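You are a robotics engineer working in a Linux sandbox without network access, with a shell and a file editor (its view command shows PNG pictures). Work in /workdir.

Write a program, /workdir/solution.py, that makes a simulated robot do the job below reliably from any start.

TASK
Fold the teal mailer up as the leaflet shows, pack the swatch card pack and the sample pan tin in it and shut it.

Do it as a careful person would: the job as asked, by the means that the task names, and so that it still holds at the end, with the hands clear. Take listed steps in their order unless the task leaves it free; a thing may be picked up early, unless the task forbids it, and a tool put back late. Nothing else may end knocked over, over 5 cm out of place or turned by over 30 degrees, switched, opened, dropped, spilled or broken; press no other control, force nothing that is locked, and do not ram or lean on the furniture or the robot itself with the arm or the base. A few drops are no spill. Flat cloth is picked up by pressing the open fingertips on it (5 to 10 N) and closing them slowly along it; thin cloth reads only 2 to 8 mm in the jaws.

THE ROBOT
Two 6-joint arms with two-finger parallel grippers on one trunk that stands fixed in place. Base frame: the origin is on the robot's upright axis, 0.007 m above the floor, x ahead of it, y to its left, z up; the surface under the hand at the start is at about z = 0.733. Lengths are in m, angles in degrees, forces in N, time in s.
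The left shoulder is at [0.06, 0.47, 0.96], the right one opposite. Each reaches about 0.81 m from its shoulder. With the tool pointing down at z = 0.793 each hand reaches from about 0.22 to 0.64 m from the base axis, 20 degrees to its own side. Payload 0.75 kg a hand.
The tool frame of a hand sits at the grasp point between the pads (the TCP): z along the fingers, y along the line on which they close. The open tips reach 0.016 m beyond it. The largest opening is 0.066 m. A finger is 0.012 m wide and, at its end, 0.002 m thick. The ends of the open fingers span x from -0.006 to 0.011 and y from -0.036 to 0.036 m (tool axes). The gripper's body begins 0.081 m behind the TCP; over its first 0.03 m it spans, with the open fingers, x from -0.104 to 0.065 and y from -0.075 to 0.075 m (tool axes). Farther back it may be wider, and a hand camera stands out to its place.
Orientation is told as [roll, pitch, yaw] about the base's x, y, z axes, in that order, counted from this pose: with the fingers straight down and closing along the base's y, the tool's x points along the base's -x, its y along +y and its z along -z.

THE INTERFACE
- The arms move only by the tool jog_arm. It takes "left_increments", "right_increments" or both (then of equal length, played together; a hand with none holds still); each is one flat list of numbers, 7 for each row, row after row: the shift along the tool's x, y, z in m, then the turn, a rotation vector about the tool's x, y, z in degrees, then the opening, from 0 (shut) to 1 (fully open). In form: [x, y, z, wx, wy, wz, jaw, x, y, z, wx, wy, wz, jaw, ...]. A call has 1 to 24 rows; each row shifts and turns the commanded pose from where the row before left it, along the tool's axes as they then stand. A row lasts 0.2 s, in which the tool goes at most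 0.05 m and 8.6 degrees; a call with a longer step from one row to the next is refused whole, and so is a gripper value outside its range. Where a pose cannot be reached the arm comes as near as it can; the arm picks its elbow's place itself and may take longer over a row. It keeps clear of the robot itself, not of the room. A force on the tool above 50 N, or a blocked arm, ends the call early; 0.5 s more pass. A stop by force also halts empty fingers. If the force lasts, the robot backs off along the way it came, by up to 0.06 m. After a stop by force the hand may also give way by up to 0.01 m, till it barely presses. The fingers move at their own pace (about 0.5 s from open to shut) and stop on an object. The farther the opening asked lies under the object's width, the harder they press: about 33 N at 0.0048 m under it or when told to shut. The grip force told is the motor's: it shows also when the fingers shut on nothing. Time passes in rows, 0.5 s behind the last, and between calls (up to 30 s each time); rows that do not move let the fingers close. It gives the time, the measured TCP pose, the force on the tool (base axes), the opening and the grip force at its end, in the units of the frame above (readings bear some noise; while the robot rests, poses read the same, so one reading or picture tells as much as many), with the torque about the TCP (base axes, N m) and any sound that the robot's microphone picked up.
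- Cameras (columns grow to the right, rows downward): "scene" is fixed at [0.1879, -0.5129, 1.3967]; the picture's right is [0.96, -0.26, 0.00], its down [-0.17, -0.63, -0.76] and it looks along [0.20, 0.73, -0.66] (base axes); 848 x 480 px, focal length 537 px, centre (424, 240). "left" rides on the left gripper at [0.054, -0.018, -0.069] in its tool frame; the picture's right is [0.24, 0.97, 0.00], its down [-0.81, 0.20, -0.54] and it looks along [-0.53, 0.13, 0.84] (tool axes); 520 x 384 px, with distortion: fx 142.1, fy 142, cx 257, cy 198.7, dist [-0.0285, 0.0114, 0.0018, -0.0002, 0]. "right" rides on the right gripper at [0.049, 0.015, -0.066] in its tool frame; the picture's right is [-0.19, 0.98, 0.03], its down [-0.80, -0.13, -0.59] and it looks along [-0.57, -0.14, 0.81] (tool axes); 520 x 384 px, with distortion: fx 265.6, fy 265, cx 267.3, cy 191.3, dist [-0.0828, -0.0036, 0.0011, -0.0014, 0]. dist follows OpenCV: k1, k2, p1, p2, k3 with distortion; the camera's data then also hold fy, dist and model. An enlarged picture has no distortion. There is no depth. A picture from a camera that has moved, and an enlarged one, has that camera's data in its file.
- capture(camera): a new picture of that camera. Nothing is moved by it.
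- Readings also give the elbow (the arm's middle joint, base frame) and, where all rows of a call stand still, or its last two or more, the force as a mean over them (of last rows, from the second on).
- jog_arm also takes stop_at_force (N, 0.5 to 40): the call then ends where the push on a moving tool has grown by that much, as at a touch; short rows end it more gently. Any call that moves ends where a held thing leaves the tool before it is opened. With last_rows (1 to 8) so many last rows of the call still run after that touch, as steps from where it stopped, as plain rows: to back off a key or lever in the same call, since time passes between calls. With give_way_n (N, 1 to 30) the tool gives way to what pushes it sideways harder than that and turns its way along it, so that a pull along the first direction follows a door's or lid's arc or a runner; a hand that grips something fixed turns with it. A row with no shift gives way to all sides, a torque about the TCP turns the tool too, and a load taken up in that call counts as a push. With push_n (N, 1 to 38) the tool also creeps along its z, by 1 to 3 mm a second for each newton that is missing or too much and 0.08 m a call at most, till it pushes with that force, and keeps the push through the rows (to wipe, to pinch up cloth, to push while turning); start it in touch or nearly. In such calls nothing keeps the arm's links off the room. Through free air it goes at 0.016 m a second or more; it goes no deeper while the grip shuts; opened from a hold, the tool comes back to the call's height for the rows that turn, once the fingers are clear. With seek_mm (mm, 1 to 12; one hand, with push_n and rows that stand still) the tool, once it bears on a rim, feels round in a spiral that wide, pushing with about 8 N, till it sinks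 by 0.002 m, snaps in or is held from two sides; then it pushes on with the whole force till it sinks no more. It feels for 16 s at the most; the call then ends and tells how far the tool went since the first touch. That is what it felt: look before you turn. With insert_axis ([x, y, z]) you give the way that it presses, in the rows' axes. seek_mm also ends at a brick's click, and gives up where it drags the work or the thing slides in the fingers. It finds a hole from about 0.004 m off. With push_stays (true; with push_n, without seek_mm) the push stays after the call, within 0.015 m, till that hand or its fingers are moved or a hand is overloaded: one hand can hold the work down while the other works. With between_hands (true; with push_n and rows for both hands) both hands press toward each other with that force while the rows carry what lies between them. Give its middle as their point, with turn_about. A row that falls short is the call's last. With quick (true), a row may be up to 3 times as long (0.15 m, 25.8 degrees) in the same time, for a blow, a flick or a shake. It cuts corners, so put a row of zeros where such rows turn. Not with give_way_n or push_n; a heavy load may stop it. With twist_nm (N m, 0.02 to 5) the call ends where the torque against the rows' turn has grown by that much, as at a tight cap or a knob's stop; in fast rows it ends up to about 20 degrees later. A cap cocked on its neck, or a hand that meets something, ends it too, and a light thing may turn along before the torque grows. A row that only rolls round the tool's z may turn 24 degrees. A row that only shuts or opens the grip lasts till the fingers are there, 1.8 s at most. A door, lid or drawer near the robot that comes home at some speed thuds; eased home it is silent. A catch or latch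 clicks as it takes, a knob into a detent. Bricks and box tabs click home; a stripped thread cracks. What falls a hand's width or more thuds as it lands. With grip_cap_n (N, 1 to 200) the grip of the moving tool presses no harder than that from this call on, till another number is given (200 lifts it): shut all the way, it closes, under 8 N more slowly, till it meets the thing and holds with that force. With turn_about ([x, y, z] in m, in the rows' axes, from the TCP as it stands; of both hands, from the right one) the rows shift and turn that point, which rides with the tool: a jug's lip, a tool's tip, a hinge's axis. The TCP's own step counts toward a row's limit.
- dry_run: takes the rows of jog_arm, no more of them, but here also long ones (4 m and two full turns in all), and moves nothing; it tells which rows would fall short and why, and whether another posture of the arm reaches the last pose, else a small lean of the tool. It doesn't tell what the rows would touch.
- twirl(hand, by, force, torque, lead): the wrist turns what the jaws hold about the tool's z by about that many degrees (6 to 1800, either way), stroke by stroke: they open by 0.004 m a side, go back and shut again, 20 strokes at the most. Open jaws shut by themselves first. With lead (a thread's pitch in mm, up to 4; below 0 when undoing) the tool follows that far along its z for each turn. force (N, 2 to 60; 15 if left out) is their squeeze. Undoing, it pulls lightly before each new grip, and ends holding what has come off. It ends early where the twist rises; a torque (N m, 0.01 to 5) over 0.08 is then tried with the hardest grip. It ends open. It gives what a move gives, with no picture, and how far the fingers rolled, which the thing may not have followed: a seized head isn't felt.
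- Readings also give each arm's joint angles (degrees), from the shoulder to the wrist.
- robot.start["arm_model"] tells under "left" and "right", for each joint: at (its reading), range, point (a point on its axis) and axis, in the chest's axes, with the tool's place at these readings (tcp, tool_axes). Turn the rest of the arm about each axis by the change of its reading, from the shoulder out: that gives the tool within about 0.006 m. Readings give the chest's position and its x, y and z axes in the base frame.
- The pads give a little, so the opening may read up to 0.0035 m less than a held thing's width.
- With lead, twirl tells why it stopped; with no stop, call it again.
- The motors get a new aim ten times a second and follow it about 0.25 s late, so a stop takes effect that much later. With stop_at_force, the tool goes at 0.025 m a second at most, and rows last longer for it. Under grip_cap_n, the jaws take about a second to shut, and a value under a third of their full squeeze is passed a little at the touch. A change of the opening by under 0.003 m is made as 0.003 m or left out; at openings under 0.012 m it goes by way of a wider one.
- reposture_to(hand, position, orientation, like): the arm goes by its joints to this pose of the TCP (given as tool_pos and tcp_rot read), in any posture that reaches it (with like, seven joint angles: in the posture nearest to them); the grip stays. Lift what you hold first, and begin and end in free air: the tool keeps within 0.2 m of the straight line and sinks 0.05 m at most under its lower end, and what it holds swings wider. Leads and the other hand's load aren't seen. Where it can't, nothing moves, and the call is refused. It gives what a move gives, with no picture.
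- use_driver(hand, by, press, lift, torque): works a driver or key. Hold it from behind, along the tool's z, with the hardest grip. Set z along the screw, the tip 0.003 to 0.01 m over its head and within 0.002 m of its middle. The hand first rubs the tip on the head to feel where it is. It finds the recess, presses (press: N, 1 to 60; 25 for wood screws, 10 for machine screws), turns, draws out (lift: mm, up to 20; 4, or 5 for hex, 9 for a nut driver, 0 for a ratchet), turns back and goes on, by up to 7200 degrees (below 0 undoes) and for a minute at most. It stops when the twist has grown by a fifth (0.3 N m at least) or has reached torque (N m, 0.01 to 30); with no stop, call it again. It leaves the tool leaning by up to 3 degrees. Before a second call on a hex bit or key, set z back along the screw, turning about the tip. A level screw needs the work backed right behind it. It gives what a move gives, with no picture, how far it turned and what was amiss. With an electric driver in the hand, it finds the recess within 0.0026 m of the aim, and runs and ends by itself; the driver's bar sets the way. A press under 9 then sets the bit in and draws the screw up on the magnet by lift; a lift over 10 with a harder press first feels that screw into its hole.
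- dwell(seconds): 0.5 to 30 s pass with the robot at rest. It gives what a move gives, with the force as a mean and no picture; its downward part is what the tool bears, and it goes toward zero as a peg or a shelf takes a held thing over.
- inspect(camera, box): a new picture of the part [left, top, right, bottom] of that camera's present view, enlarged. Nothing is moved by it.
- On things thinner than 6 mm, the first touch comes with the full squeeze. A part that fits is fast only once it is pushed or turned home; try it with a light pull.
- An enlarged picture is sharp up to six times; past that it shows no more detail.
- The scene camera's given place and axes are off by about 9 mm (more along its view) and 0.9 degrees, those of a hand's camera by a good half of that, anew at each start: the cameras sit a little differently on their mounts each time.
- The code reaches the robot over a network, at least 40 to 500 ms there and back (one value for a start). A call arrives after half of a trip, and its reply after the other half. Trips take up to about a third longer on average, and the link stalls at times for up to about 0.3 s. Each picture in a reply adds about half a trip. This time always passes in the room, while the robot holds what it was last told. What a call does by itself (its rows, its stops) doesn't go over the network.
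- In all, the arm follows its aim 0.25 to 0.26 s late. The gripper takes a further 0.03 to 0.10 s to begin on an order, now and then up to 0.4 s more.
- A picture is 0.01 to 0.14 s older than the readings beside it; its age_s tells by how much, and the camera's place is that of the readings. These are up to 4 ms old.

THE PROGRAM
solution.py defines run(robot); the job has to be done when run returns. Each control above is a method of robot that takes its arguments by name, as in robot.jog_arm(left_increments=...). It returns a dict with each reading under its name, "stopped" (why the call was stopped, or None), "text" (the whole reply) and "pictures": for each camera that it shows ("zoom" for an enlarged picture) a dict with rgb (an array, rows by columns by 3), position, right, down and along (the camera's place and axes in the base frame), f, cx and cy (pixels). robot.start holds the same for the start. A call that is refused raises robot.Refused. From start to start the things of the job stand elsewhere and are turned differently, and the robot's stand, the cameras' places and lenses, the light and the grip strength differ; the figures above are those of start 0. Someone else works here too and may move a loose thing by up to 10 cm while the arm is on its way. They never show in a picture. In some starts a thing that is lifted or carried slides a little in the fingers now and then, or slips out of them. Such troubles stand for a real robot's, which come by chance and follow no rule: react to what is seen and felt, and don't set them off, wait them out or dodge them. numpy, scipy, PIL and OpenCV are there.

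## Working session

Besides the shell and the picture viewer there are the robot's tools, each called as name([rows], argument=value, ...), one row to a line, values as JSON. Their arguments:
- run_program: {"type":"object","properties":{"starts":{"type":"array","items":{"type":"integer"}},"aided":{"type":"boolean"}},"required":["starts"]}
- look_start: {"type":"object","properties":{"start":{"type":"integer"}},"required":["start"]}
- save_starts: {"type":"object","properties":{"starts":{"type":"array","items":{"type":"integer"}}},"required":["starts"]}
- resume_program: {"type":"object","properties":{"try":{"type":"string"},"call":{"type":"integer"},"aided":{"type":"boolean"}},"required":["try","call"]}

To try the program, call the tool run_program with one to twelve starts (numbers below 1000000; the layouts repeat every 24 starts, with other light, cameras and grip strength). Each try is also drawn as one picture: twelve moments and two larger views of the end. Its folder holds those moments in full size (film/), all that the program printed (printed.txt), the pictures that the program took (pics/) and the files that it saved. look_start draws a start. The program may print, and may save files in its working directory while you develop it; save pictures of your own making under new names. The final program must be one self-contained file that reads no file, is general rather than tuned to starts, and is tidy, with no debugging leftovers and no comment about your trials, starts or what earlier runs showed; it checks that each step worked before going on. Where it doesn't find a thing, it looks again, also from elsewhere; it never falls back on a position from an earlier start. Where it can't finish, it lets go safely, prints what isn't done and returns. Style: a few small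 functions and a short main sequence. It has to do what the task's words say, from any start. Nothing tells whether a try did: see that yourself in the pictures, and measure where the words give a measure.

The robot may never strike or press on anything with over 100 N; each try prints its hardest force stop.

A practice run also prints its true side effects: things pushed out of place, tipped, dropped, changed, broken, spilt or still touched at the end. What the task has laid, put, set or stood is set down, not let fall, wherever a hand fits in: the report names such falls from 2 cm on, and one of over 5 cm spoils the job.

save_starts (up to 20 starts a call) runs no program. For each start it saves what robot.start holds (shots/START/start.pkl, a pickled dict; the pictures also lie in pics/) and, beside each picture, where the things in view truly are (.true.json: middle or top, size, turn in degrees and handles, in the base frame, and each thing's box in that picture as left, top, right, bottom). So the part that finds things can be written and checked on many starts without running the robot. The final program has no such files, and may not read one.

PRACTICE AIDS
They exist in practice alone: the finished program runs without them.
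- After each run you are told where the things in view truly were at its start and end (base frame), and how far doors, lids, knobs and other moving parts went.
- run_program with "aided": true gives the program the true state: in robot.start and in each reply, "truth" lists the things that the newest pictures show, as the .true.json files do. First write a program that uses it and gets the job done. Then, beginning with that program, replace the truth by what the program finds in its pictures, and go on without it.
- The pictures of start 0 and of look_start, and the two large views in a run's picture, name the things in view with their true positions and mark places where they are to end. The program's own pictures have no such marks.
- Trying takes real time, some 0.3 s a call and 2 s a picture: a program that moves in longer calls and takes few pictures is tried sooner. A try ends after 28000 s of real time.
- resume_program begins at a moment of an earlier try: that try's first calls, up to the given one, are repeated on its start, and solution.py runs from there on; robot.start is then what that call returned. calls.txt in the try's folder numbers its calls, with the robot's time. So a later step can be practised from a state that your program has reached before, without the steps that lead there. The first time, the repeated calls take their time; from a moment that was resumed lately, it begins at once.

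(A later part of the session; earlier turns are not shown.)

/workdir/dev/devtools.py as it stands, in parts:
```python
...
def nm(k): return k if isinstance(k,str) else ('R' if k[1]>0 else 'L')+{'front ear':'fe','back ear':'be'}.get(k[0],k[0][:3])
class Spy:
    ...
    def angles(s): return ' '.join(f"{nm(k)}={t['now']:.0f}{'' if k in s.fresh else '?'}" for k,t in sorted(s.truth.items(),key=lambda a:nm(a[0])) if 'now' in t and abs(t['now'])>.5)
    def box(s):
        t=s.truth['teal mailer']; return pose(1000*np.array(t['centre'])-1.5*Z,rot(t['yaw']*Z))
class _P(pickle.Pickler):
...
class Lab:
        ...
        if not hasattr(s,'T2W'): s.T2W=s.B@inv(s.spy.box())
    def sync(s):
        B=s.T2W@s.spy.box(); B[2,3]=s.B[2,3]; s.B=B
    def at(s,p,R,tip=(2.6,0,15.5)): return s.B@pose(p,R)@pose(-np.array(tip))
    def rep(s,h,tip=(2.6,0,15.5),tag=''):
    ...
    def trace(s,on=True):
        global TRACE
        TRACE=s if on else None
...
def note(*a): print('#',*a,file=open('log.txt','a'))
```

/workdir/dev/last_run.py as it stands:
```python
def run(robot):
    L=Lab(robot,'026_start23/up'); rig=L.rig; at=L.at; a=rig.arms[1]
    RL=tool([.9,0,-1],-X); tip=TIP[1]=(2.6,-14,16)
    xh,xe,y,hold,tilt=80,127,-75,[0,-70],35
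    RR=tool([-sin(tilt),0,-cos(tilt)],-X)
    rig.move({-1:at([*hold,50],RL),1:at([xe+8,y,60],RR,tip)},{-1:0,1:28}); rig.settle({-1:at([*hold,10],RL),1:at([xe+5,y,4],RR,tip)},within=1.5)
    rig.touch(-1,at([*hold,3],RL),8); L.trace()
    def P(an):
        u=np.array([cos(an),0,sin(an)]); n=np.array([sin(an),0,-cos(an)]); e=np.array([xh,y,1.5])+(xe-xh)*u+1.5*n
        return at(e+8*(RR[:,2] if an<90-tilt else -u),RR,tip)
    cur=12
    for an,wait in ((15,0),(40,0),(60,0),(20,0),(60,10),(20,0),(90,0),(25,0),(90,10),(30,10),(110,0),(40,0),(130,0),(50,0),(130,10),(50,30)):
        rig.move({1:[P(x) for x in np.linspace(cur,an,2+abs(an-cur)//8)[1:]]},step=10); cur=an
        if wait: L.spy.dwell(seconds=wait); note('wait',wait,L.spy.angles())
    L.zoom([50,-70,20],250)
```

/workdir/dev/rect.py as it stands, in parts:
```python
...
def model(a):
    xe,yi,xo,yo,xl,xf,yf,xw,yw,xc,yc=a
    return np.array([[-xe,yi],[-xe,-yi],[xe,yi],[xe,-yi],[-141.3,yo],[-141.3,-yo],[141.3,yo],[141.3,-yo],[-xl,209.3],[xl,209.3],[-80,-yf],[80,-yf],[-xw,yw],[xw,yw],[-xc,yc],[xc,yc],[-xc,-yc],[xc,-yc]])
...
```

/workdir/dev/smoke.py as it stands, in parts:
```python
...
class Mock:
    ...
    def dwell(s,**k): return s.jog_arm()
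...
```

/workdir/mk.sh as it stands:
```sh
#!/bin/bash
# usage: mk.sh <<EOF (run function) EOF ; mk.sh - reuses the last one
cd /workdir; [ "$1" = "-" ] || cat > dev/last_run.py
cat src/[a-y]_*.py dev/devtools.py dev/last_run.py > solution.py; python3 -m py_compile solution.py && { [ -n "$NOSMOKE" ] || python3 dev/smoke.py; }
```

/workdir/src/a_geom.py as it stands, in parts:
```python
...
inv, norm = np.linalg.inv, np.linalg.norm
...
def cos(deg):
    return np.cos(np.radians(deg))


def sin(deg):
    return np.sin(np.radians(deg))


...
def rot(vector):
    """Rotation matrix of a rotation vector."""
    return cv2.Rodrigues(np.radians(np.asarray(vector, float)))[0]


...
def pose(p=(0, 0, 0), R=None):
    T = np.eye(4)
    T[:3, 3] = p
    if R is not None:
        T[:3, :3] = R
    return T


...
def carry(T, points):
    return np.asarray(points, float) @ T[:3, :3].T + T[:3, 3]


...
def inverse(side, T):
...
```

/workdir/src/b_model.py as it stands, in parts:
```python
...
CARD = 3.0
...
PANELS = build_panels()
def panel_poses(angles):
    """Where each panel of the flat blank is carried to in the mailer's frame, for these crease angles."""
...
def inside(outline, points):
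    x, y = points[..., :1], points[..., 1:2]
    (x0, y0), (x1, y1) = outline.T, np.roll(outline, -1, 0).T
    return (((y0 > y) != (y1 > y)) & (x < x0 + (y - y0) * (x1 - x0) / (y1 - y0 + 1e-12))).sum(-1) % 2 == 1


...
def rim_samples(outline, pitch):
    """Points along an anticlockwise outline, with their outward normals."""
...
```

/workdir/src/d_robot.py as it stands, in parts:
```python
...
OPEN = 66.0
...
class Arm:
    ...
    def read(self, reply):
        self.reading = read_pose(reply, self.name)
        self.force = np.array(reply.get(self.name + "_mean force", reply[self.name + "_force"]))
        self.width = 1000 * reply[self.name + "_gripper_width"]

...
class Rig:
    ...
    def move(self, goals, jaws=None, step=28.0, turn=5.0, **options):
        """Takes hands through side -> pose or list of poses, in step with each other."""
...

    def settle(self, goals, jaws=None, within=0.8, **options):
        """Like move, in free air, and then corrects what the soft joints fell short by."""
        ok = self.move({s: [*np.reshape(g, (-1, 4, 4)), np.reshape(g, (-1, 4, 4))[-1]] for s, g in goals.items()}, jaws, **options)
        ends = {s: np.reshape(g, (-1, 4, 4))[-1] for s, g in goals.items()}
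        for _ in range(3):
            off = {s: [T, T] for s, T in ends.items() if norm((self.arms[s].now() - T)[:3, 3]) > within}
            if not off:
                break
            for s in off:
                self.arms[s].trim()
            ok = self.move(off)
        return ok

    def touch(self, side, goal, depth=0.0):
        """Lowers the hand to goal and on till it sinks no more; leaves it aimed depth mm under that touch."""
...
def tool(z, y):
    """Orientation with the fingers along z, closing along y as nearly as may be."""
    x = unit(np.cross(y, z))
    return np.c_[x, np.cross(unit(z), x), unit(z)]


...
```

```bash
cd /workdir
cat > dev/coll.py <<'E'
# clearance model (dev only): needs a_geom, b_model
from scipy.spatial import ConvexHull
def _box(lo,hi): return np.array([[x,y,z] for x in(lo[0],hi[0]) for y in(lo[1],hi[1]) for z in(lo[2],hi[2])],float)
_FING=np.array([[x,y,z] for z,xs,ys in((16,(-2.5,7.7),(0,1.8)),(-36,(-21,18.5),(4,23)),(-53,(-27.5,27),(6,26)),(-74,(-20,20),(6,26))) for x in xs for y in ys],float)
_PARTS={'rail':_box((-20,-75,-105),(20,75,-74)),'body':_box((-40,-25,-135),(20,25,-86)),'d405':_box((-112,-22,-139),(-63,22,-94)),'cam':_box((20,-30,-100),(63,30,-73)),
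 'wrist':np.array([[35*cos(a),35*sin(a),z] for a in range(0,360,45) for z in(-135,-225)]),'f+':_FING,'f-':_FING*[1,-1,1]}
_HULL={k:ConvexHull(v) for k,v in _PARTS.items()}
_EQ={k:np.unique(h.equations.round(5),axis=0) for k,h in _HULL.items()}
_SURF={k:np.unique(np.vstack([np.linspace(h.points[t[i]],h.points[t[i-1]],8) for t in h.simplices for i in range(3)]).round(1),axis=0) for k,h in _HULL.items()}
def _sh(k,jaw): return {'f+':.5,'f-':-.5}.get(k,0)*jaw*Y
def _grid(o):
    g=np.stack(np.meshgrid(*[np.arange(a+2,b,7) for a,b in zip(o.min(0),o.max(0))]),-1).reshape(-1,2)
    g=np.vstack([g[inside(o,g)],o,rim_samples(o,3)[0][:,:2]]); return np.c_[g,np.full(len(g),1.5)]
_PP={k:_grid(v[3]) for k,v in PANELS.items()}
def clearances(side,T,jaw,B,angles,other=None):
    out={}; Ti=inv(T); P=panel_poses(angles); names=list(_PP)
    pts=np.vstack([carry(Ti@B@P[n],_PP[n]) for n in names]); cut=np.cumsum([0]+[len(_PP[n]) for n in names])[:-1]
    if other: op=carry(Ti@other[0],np.vstack([v+_sh(k,other[1]) for k,v in _SURF.items()]))
    for k,E in _EQ.items():
        d=np.minimum.reduceat(((pts-_sh(k,jaw))@E[:,:3].T+E[:,3]).max(1),cut)-1.5
        for n,v in zip(names,d): out[k,nm(n)]=v
        w=carry(T,_SURF[k]+_sh(k,jaw)); out[k,'table']=w[:,2].min()-B[2,3]; out[k,'platform']=np.maximum(w[:,0]-173,w[:,2]-833).min()
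        if other: out[k,'other']=((op-_sh(k,jaw))@E[:,:3].T+E[:,3]).max(1).min()
    q=inverse(side,T)
    for n,v in(('q1',69-q[1]),('q2',q[2]-25),('q3',170-abs(q[3])),('q4lo',q[4]-8),('q4hi',124-q[4]),('q5',173-abs(q[5]))): out['joint',n]=v
    return out
def worst(c,n=3,lim=12): return ' '.join(f'{a}/{b}={v:.0f}' for (a,b),v in sorted(c.items(),key=lambda t:t[1])[:n] if v<lim)
E
cat > dev/env.py <<'E'
import glob
for _f in sorted(glob.glob('/workdir/src/[a-y]_*.py'))+['/workdir/dev/devtools.py','/workdir/dev/coll.py']: exec(compile(open(_f).read(),_f,'exec'))
B0=pose([385,0,742],rot(-90*Z))
def at(p,R,tip=(2.6,0,16),B=B0): return B@pose(p,R)@pose(-np.array(tip,float))
E
cat > dev/t7.py <<'E'
exec(open('dev/env.py').read())
# best hand direction for pushing the back wall from behind, closed jaws
for th in (20,30,45,60,90,120,150):
    A={'back':th,('back ear',1):12}; P=panel_poses(A)['back']; res=[]
    for x in (72,):
      p=carry(P,[x,103,-1])
      for tilt in range(0,76,10):
        for az in range(-90,91,15):
          z=-np.array([sin(tilt)*cos(az),sin(tilt)*sin(az),cos(tilt)])
          for roll in range(0,360,30):
            R=tool(z,[-sin(az),cos(az),0])@rot(roll*Z); c=clearances(1,at(p,R),0,B0,A)
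            m=min(v+(10 if k[0][0]=='f' else 0) for k,v in c.items()); res.append((round(m,1),tilt,az,roll,worst(c)))
    print(th,*sorted(res,reverse=True)[:3],sep='\n  ')
E
time python3 dev/t7.py
```

```text
20
  (np.float64(8.9), 30, -75, 210, 'f+/back=-1 f-/back=-1 f+/lid=-1')
  (np.float64(8.9), 30, -75, 180, 'f-/back=-1 f+/back=-1 f-/lid=-1')
  (np.float64(8.9), 30, -75, 30, 'f-/back=-1 f+/back=-1 f-/lid=-1')
30
  (np.float64(8.8), 40, -75, 210, 'f-/back=-1 f+/back=-1 f+/lid=-1')
  (np.float64(8.8), 40, -75, 180, 'f-/back=-1 f+/back=-1 f-/lid=-1')
  (np.float64(8.8), 40, -75, 30, 'f+/back=-1 f-/back=-1 f-/lid=-1')
45
  (np.float64(8.7), 60, -90, 180, 'f+/back=-1 f-/back=-1 f+/lid=-0')
  (np.float64(8.7), 50, -75, 210, 'f-/back=-1 f+/lid=-1 f+/back=-1')
  (np.float64(8.7), 50, -75, 180, 'f-/back=-1 f-/lid=-1 f+/back=-1')
60
  (np.float64(8.7), 60, -90, 180, 'f+/back=-1 f-/back=-1 f+/lid=-1')
  (np.float64(8.6), 70, -90, 180, 'f+/back=-1 f-/back=-0 f+/lid=-0')
  (np.float64(8.6), 60, -75, 180, 'f-/back=-1 f-/lid=-1 f+/lid=-1')
90
  (np.float64(8.6), 60, 30, 210, 'f+/Rbe=-1 f+/back=-1 f+/lid=1')
  (np.float64(8.6), 60, 30, 0, 'f-/Rwin=-1 f-/back=-1 f-/lid=-1')
  (np.float64(8.3), 60, 30, 180, 'f+/Rwin=-2 f+/back=-2 f+/lid=-1')
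120
  (np.float64(10.4), 20, 75, 270, 'f+/back=0 f-/back=0 f+/Rbe=2')
  (np.float64(10.4), 20, 75, 240, 'f+/back=0 f-/back=1 f+/lid=1')
  (np.float64(10.4), 20, 75, 60, 'f-/back=0 f+/back=1 f-/lid=1')
150
  (np.float64(11.0), 50, 45, 300, 'f-/back=1 f+/back=1 f+/lid=2')
  (np.float64(11.0), 50, 45, 150, 'f+/back=1 f-/back=1 f+/lid=2')
  (np.float64(11.0), 20, 90, 240, 'f+/back=1 f-/back=1 f+/lid=1')
real	0m21.966s
user	0m19.777s
sys	0m2.259s
```

```bash
cd /workdir && python3 - <<'E'
s=open('dev/last_run.py').read()
i=s.index('    for an,wait')
s=s[:i]+'''    L.trace(0)
    for an,wait in ((15,0),(90,0),(25,0),(90,1),(30,0),(90,1),(30,0),(90,2),(30,0),(90,3),(30,0),(30,2),(110,0),(40,0),(110,1),(40,0),(130,0),(40,0),(155,0),(60,0),(60,2)):
        rig.move({1:[P(x) for x in np.linspace(cur,an,2+abs(an-cur)//8)[1:]]},step=10); cur=an
        for _ in range(wait): L.spy.dwell(seconds=30)
        note(an,'wait',30*wait,L.spy.truth['front ear',1]['now'])
    rig.move({1:[at([110,y,70],RR,tip),at([55,y,70],R0:=tool([-.1,0,-1],-X),(2.6,14,16)),at([55,y,35],R0,(2.6,14,16))]})
    for x,z,w in((90,35,0),(100,30,0),(100,30,1),(112,20,0),(118,6,0)):
        rig.move({1:at([x,y,z],R0,(2.6,14,16))},step=10)
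        if w: L.spy.dwell(seconds=30)
        v=L.spy.truth['front ear',1]['now']; rig.move({1:at([65,y,35],R0,(2.6,14,16))},step=10); note('back to',v,w,L.spy.truth['front ear',1]['now'])
'''
open('dev/last_run.py','w').write(s)
E
./mk.sh -
```

```text
smoke ok 51 []
```

resume_program(try="026_start23", call=95, aided=true)

```text
start 23: the program ran to its end; ended at 643 s after 52 calls; force stops 0; side effects: post box front is still touched; post box right front ear is still touched; picture: runs/028_start23/film.png
truly, at the start (base frame, m): teal mailer middle [0.37, 0.098, 0.749], turned -97.0 degrees; swatch card pack middle [0.332, -0.267, 0.756], turned 110.0 degrees; teal mailer inside top [0.374, 0.097, 0.751], turned -97.0 degrees; sample pan tin middle [0.589, 0.262, 0.758], turned -125.0 degrees; teal mailer right inner wall middle [0.349, -0.077, 0.749], turned to -0.0 degrees (shut 90.0, open 0.0); teal mailer right wall top middle [0.353, -0.046, 0.749], turned to -0.0 degrees (shut 90.0, open 0.0); teal mailer right outer wall middle [0.357, -0.014, 0.749], turned to -0.0 degrees (shut 90.0, open 0.0); teal mailer right front ear middle [0.279, 0.005, 0.749], turned to -0.0 degrees (shut 90.0, open 0.0); teal mailer right back ear middle [0.436, -0.013, 0.749], turned to 0.0 degrees (shut 90.0, open 0.0); teal mailer right lid wing middle [0.518, -0.013, 0.749], turned to 0.0 degrees (shut 90.0, open 0.0); teal mailer left front ear middle [0.303, 0.209, 0.749], turned to -0.0 degrees (shut 90.0, open 0.0); teal mailer front wall middle [0.29, 0.107, 0.749], turned to -0.0 degrees (shut 90.0, open 0.0); teal mailer back wall middle [0.45, 0.088, 0.749], turned to -0.0 degrees (shut 90.0, open 0.0); teal mailer left outer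 wall middle [0.383, 0.21, 0.749], turned to -0.0 degrees (shut 90.0, open 0.0); teal mailer left wall top middle [0.387, 0.242, 0.749], turned to -0.0 degrees (shut 90.0, open 0.0); teal mailer left inner wall middle [0.391, 0.273, 0.749], turned to -0.0 degrees (shut 90.0, open 0.0)
truly, at the end (base frame, m): teal mailer middle [0.398, 0.016, 0.75], turned -91.0 degrees; swatch card pack middle [0.332, -0.267, 0.756], turned 110.0 degrees; teal mailer inside top [0.402, 0.016, 0.751], turned -91.0 degrees; sample pan tin middle [0.589, 0.262, 0.758], turned -125.0 degrees; teal mailer front wall middle [0.318, 0.017, 0.749], turned to -0.0 degrees (shut 90.0, open 0.0); teal mailer right front ear middle [0.318, -0.068, 0.772], turned to 78.0 degrees (shut 90.0, open 0.0); teal mailer left front ear middle [0.32, 0.119, 0.75], turned to 0.1 degrees (shut 90.0, open 0.0); teal mailer right outer wall middle [0.396, -0.097, 0.75], turned to 0.0 degrees (shut 90.0, open 0.0); teal mailer right wall top middle [0.396, -0.129, 0.75], turned to -0.4 degrees (shut 90.0, open 0.0); teal mailer left outer wall middle [0.4, 0.128, 0.75], turned to 0.1 degrees (shut 90.0, open 0.0); teal mailer right inner wall middle [0.396, -0.16, 0.754], turned to 10.3 degrees (shut 90.0, open 0.0); teal mailer back wall middle [0.479, 0.014, 0.75], turned to -0.0 degrees (shut 90.0, open 0.0); teal mailer left wall top middle [0.4, 0.16, 0.75], turned to 0.2 degrees (shut 90.0, open 0.0); teal mailer right back ear middle [0.476, -0.087, 0.754], turned to 12.7 degrees (shut 90.0, open 0.0); teal mailer left back ear middle [0.479, 0.117, 0.75], turned to 0.0 degrees (shut 90.0, open 0.0); teal mailer left inner wall middle [0.401, 0.192, 0.75], turned to -0.0 degrees (shut 90.0, open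 0.0)
truly, parts that move: teal mailer right inner wall turns from 90 (shut) to 0 (open) degrees: -0 at the start, -0 to 10.3 on the way, 10.3 at the end; teal mailer right wall top turns from 90 (shut) to 0 (open) degrees: -0 at the start, -0.5 to -0 on the way, -0.4 at the end; teal mailer right outer wall turns from 90 (shut) to 0 (open) degrees: -0 at the start, -0 to 0.1 on the way, 0 at the end; teal mailer right front ear turns from 90 (shut) to 0 (open) degrees: -0 at the start, -0 to 159.2 on the way, 78 at the end; teal mailer right back ear turns from 90 (shut) to 0 (open) degrees: 0 at the start, 0 to 12.7 on the way, 12.7 at the end; teal mailer right lid wing turns from 90 (shut) to 0 (open) degrees: 0 at the start, 0 to 0 on the way, 0 at the end; teal mailer left front ear turns from 90 (shut) to 0 (open) degrees: -0 at the start, -0 to 0.1 on the way, 0.1 at the end; teal mailer front wall turns from 90 (shut) to 0 (open) degrees: -0 at the start, -0 to -0 on the way, -0 at the end
```

```bash
cd /workdir && ./lg
```

```text
# 15 wait 0 7.8
# 90 wait 0 91.8
# 25 wait 0 45.2
# 90 wait 30 92.9
# 30 wait 0 54.0
# 90 wait 30 93.9
# 30 wait 0 54.7
# 90 wait 60 93.4
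# 30 wait 0 54.7
# 90 wait 90 94.8
# 30 wait 0 55.2
# 30 wait 60 55.2
# 110 wait 0 113.7
# 40 wait 0 59.8
# 110 wait 30 113.2
# 40 wait 0 66.3
# 130 wait 0 132.0
# 40 wait 0 71.2
# 155 wait 0 159.2
# 60 wait 0 82.3
# 60 wait 60 82.3
# back to 37.5 0 62.6
# back to 55.0 0 77.3
# back to 56.1 1 77.5
# back to 29.1 0 77.0
# back to 5.2 0 77.5
```

```bash
cd /workdir
cat > src/e_moves.py <<'E'
# ---------------------------------------------------------------- hand poses at the mailer

MIRROR = np.diag([-1.0, 1, 1, 1])


def lean(tilt, azimuth=0, roll=0):
    """A right hand that leans from upright toward an azimuth of the mailer; at roll 0 it closes across its lean."""
    return rot(azimuth * Z) @ rot(tilt * Y) @ rot(roll * Z) @ tool(-Z, -X)


def tip(point, R, finger=0.0):
    """Tool pose that puts the fingertip which lies at this y of the tool on a point."""
    return pose(point, R) @ pose([-2.6, -finger, -16])


def sweep(first, last, step=8):
    return np.linspace(first, last, 2 + int(abs(last - first) / step))


class Job:
    """The robot and what is known of the mailer. Poses are given for the right hand and mirrored for the left."""

    def __init__(self, rig, frame):
        self.rig, self.frame = rig, frame
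        self.angles = {name: 0.0 for name in PANELS}

    def world(self, s, poses):
        poses = np.reshape(poses, (-1, 4, 4))
        return self.frame @ (poses if s > 0 else MIRROR @ poses @ np.diag([1, -1, 1, 1]))

    def local(self, s, T):
        T = inv(self.frame) @ T
        return T if s > 0 else MIRROR @ T @ np.diag([1, -1, 1, 1])

    def go(self, s, poses, jaw=None, **options):
        return self.rig.move({s: self.world(s, poses)}, None if jaw is None else {s: jaw}, **options)

    def settle(self, s, poses, jaw=None, **options):
        return self.rig.settle({s: self.world(s, poses)}, None if jaw is None else {s: jaw}, **options)

    def shift(self, s, *offsets, **options):
        """Moves the hand through offsets from where it is aimed."""
        here = self.local(s, self.rig.arms[s].aim)
        return self.go(s, [pose(offset) @ here for offset in offsets], **options)

    def grip(self, s, jaw, **options):
        self.rig.move({s: [self.rig.arms[s].aim] * 3}, {s: jaw}, **options)
        return self.rig.arms[s].width

    def press(self, s, T, depth, jaw=0, above=50):
        """Comes down on a pose and presses depth mm beyond the touch. Gives how far above the pose it touched."""
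        self.go(s, pose(above * Z) @ T, jaw)
        self.settle(s, pose(7 * Z) @ T)
        return (self.local(s, self.rig.touch(s, self.world(s, T)[0], depth)) - T)[2, 3]

    def wait(self, seconds):
        self.rig.robot.dwell(seconds=seconds)


def lift_edge(job, s, crease, out, length, R, angle, finger=-OPEN / 2):
    """Presses a fingertip against a flat flap's cut edge and carries the edge up round its crease."""
    def at(turn, radius, dz=0.0):
        return tip(crease + radius * (cos(turn) * out + sin(turn) * Z) + dz * Z, R, finger)

    floor = job.press(s, at(0, length + 4), 3, 2 * abs(finger))
    job.go(s, at(0, length - 8, floor - 3), step=2)
    job.go(s, [at(turn, length - 8) for turn in sweep(8, angle)], step=3)
    job.wait(8)
    job.go(s, at(angle - 10, length + 15), step=4)


def ear_grip(wall, ear, depth=0):
    """The hand's pose with the back ear between its fingers."""
    R = tool([-cos(30), -sin(30), 0], Z)
    return panel_poses({"back": wall, ("back ear", 1): ear})["back ear", 1] @ tip([95, 83, CARD / 2], R) @ pose(depth * Z)


E
python3 - <<'E'
s=open('/workdir/src/d_robot.py').read()
s=s.replace("within=0.8","within=1.6")
open('/workdir/src/d_robot.py','w').write(s)
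s=open('/workdir/dev/devtools.py').read()
s=s.replace('''    def sync(s):
        B=s.T2W@s.spy.box(); B[2,3]=s.B[2,3]; s.B=B
''','''        s.job=Job(s.rig,s.B); s.sync()
    def sync(s):
        B=s.T2W@s.spy.box(); B[2,3]=s.B[2,3]; s.job.frame=s.B=B
        s.job.angles.update({k:t['now'] for k,t in s.spy.truth.items() if 'now' in t})
''')
s=s.replace('''        t=s.truth['teal mailer']; return pose(1000*np.array(t['centre'])-1.5*Z,rot(t['yaw']*Z))''','''        t=s.truth['teal mailer']; return pose(1000*np.array(t['centre'])-1.5*Z,rot(t['yaw']*Z))''')
open('/workdir/dev/devtools.py','w').write(s)
E
cat > dev/t7.py <<'E'
exec(open('dev/env.py').read())
for w,e,d in ((0,30,-40),(0,30,0),(0,35,0),(0,45,0),(30,40,0),(60,30,0),(90,15,0),(120,5,0),(130,5,0)):
    print(w,e,worst({k:v for k,v in clearances(1,B0@ear_grip(w,e,d),20 if e==30 and w==0 else 3,B0,{'back':w,('back ear',1):e}).items() if k[1]!='Rbe'},4,20))
H=B0@MIRROR@tip([102,-20,3],lean(55,-10,-90))@np.diag([1,-1,1,1])
for w in (60,75,90,120,150,158):
    A={'back':w,('back ear',1):25}; T=B0@tip(carry(panel_poses(A)['back'],[55,101,-2]),lean(np.interp(w,[70,130],[55,35]),40,-90))
    print(w,worst(clearances(1,T,0,B0,A,(H,30)),5,15),'|',worst(clearances(-1,H,30,B0,A),6,15))
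E
python3 dev/t7.py
```

```text
0 30 rail/table=-5 joint/q1=-2 f-/table=14
0 30 rail/table=-23 f-/table=-3 joint/q1=-3 d405/table=9
0 35 rail/table=-13 joint/q1=-2 f-/table=6 f+/back=9
0 45 joint/q1=-0 rail/table=6 f-/table=8 f+/back=9
30 40 f+/back=9 f-/back=9
60 30 f+/back=9 f-/back=9
90 15 f+/back=9 f-/back=9 cam/Rinn=16 f-/Rwin=19
120 5 cam/Rinn=0 cam/table=2 rail/Rinn=8 f+/back=9
130 5 cam/table=-6 cam/Rinn=-5 rail/table=-5 rail/Rinn=-2
60 f-/Rwin=-12 cam/Rwin=-12 rail/Rwin=-7 f-/lid=-6 cam/lid=-4 | d405/table=-28 f+/Lout=-2 f-/Lout=-1 f+/table=-1 f-/table=-1 f+/Lfe=3
75 cam/Rwin=-9 f-/Rwin=-6 f-/lid=-4 f-/back=-2 f+/back=0 | d405/table=-28 f+/Lout=-2 f-/Lout=-1 f+/table=-1 f-/table=-1 f+/Lfe=3
90 f-/back=-1 f-/lid=-1 f-/Rwin=1 f+/back=1 f+/lid=2 | d405/table=-28 f+/Lout=-2 f-/Lout=-1 f+/table=-1 f-/table=-1 f+/Lfe=3
120 f-/back=0 f+/back=1 f-/lid=2 f+/lid=3 f-/Rwin=9 | d405/table=-28 f+/Lout=-2 f-/Lout=-1 f+/table=-1 f-/table=-1 f+/Lfe=3
150 f+/back=1 f-/back=1 f+/lid=3 f-/lid=3 f-/Rbe=9 | d405/table=-28 f+/Lout=-2 f-/Lout=-1 f+/table=-1 f-/table=-1 f+/Lfe=3
158 f+/back=1 f-/back=1 f-/lid=4 f+/lid=4 f-/Rbe=9 | d405/table=-28 f+/Lout=-2 f-/Lout=-1 f+/table=-1 f-/table=-1 f+/Lwin=-0
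```

```bash
cd /workdir && ls && cat mk.sh lg && wc -l src/* dev/*.py
```

```text
__pycache__
dev
lg
mk.sh
pics
runs
shots
solution.py
src
start0
view
#!/bin/bash
# usage: mk.sh <<EOF (run function) EOF ; mk.sh - reuses the last one
cd /workdir; [ "$1" = "-" ] || cat > dev/last_run.py
cat src/[a-y]_*.py dev/devtools.py dev/last_run.py > solution.py; python3 -m py_compile solution.py && { [ -n "$NOSMOKE" ] || python3 dev/smoke.py; }
cat $(ls -d /workdir/runs/* | tail -1)/log.txt | sed "s/-0\([ )]\)/0\1/g"
  100 src/a_geom.py
   75 src/b_model.py
  121 src/c_vision.py
  221 src/d_robot.py
   77 src/e_moves.py
   11 dev/a1.py
   22 dev/a2.py
   14 dev/a3.py
    7 dev/a4.py
   70 dev/cal1.py
   26 dev/cal2.py
   27 dev/coll.py
   78 dev/devtools.py
    4 dev/env.py
   29 dev/geom0.py
   21 dev/last_run.py
  114 dev/lib0.py
    9 dev/mont.py
   30 dev/rect.py
   33 dev/smoke.py
    6 dev/t1.py
   14 dev/t2.py
   14 dev/t3.py
   29 dev/t4.py
   23 dev/t5.py
   20 dev/t6.py
    7 dev/t7.py
 1202 total
```

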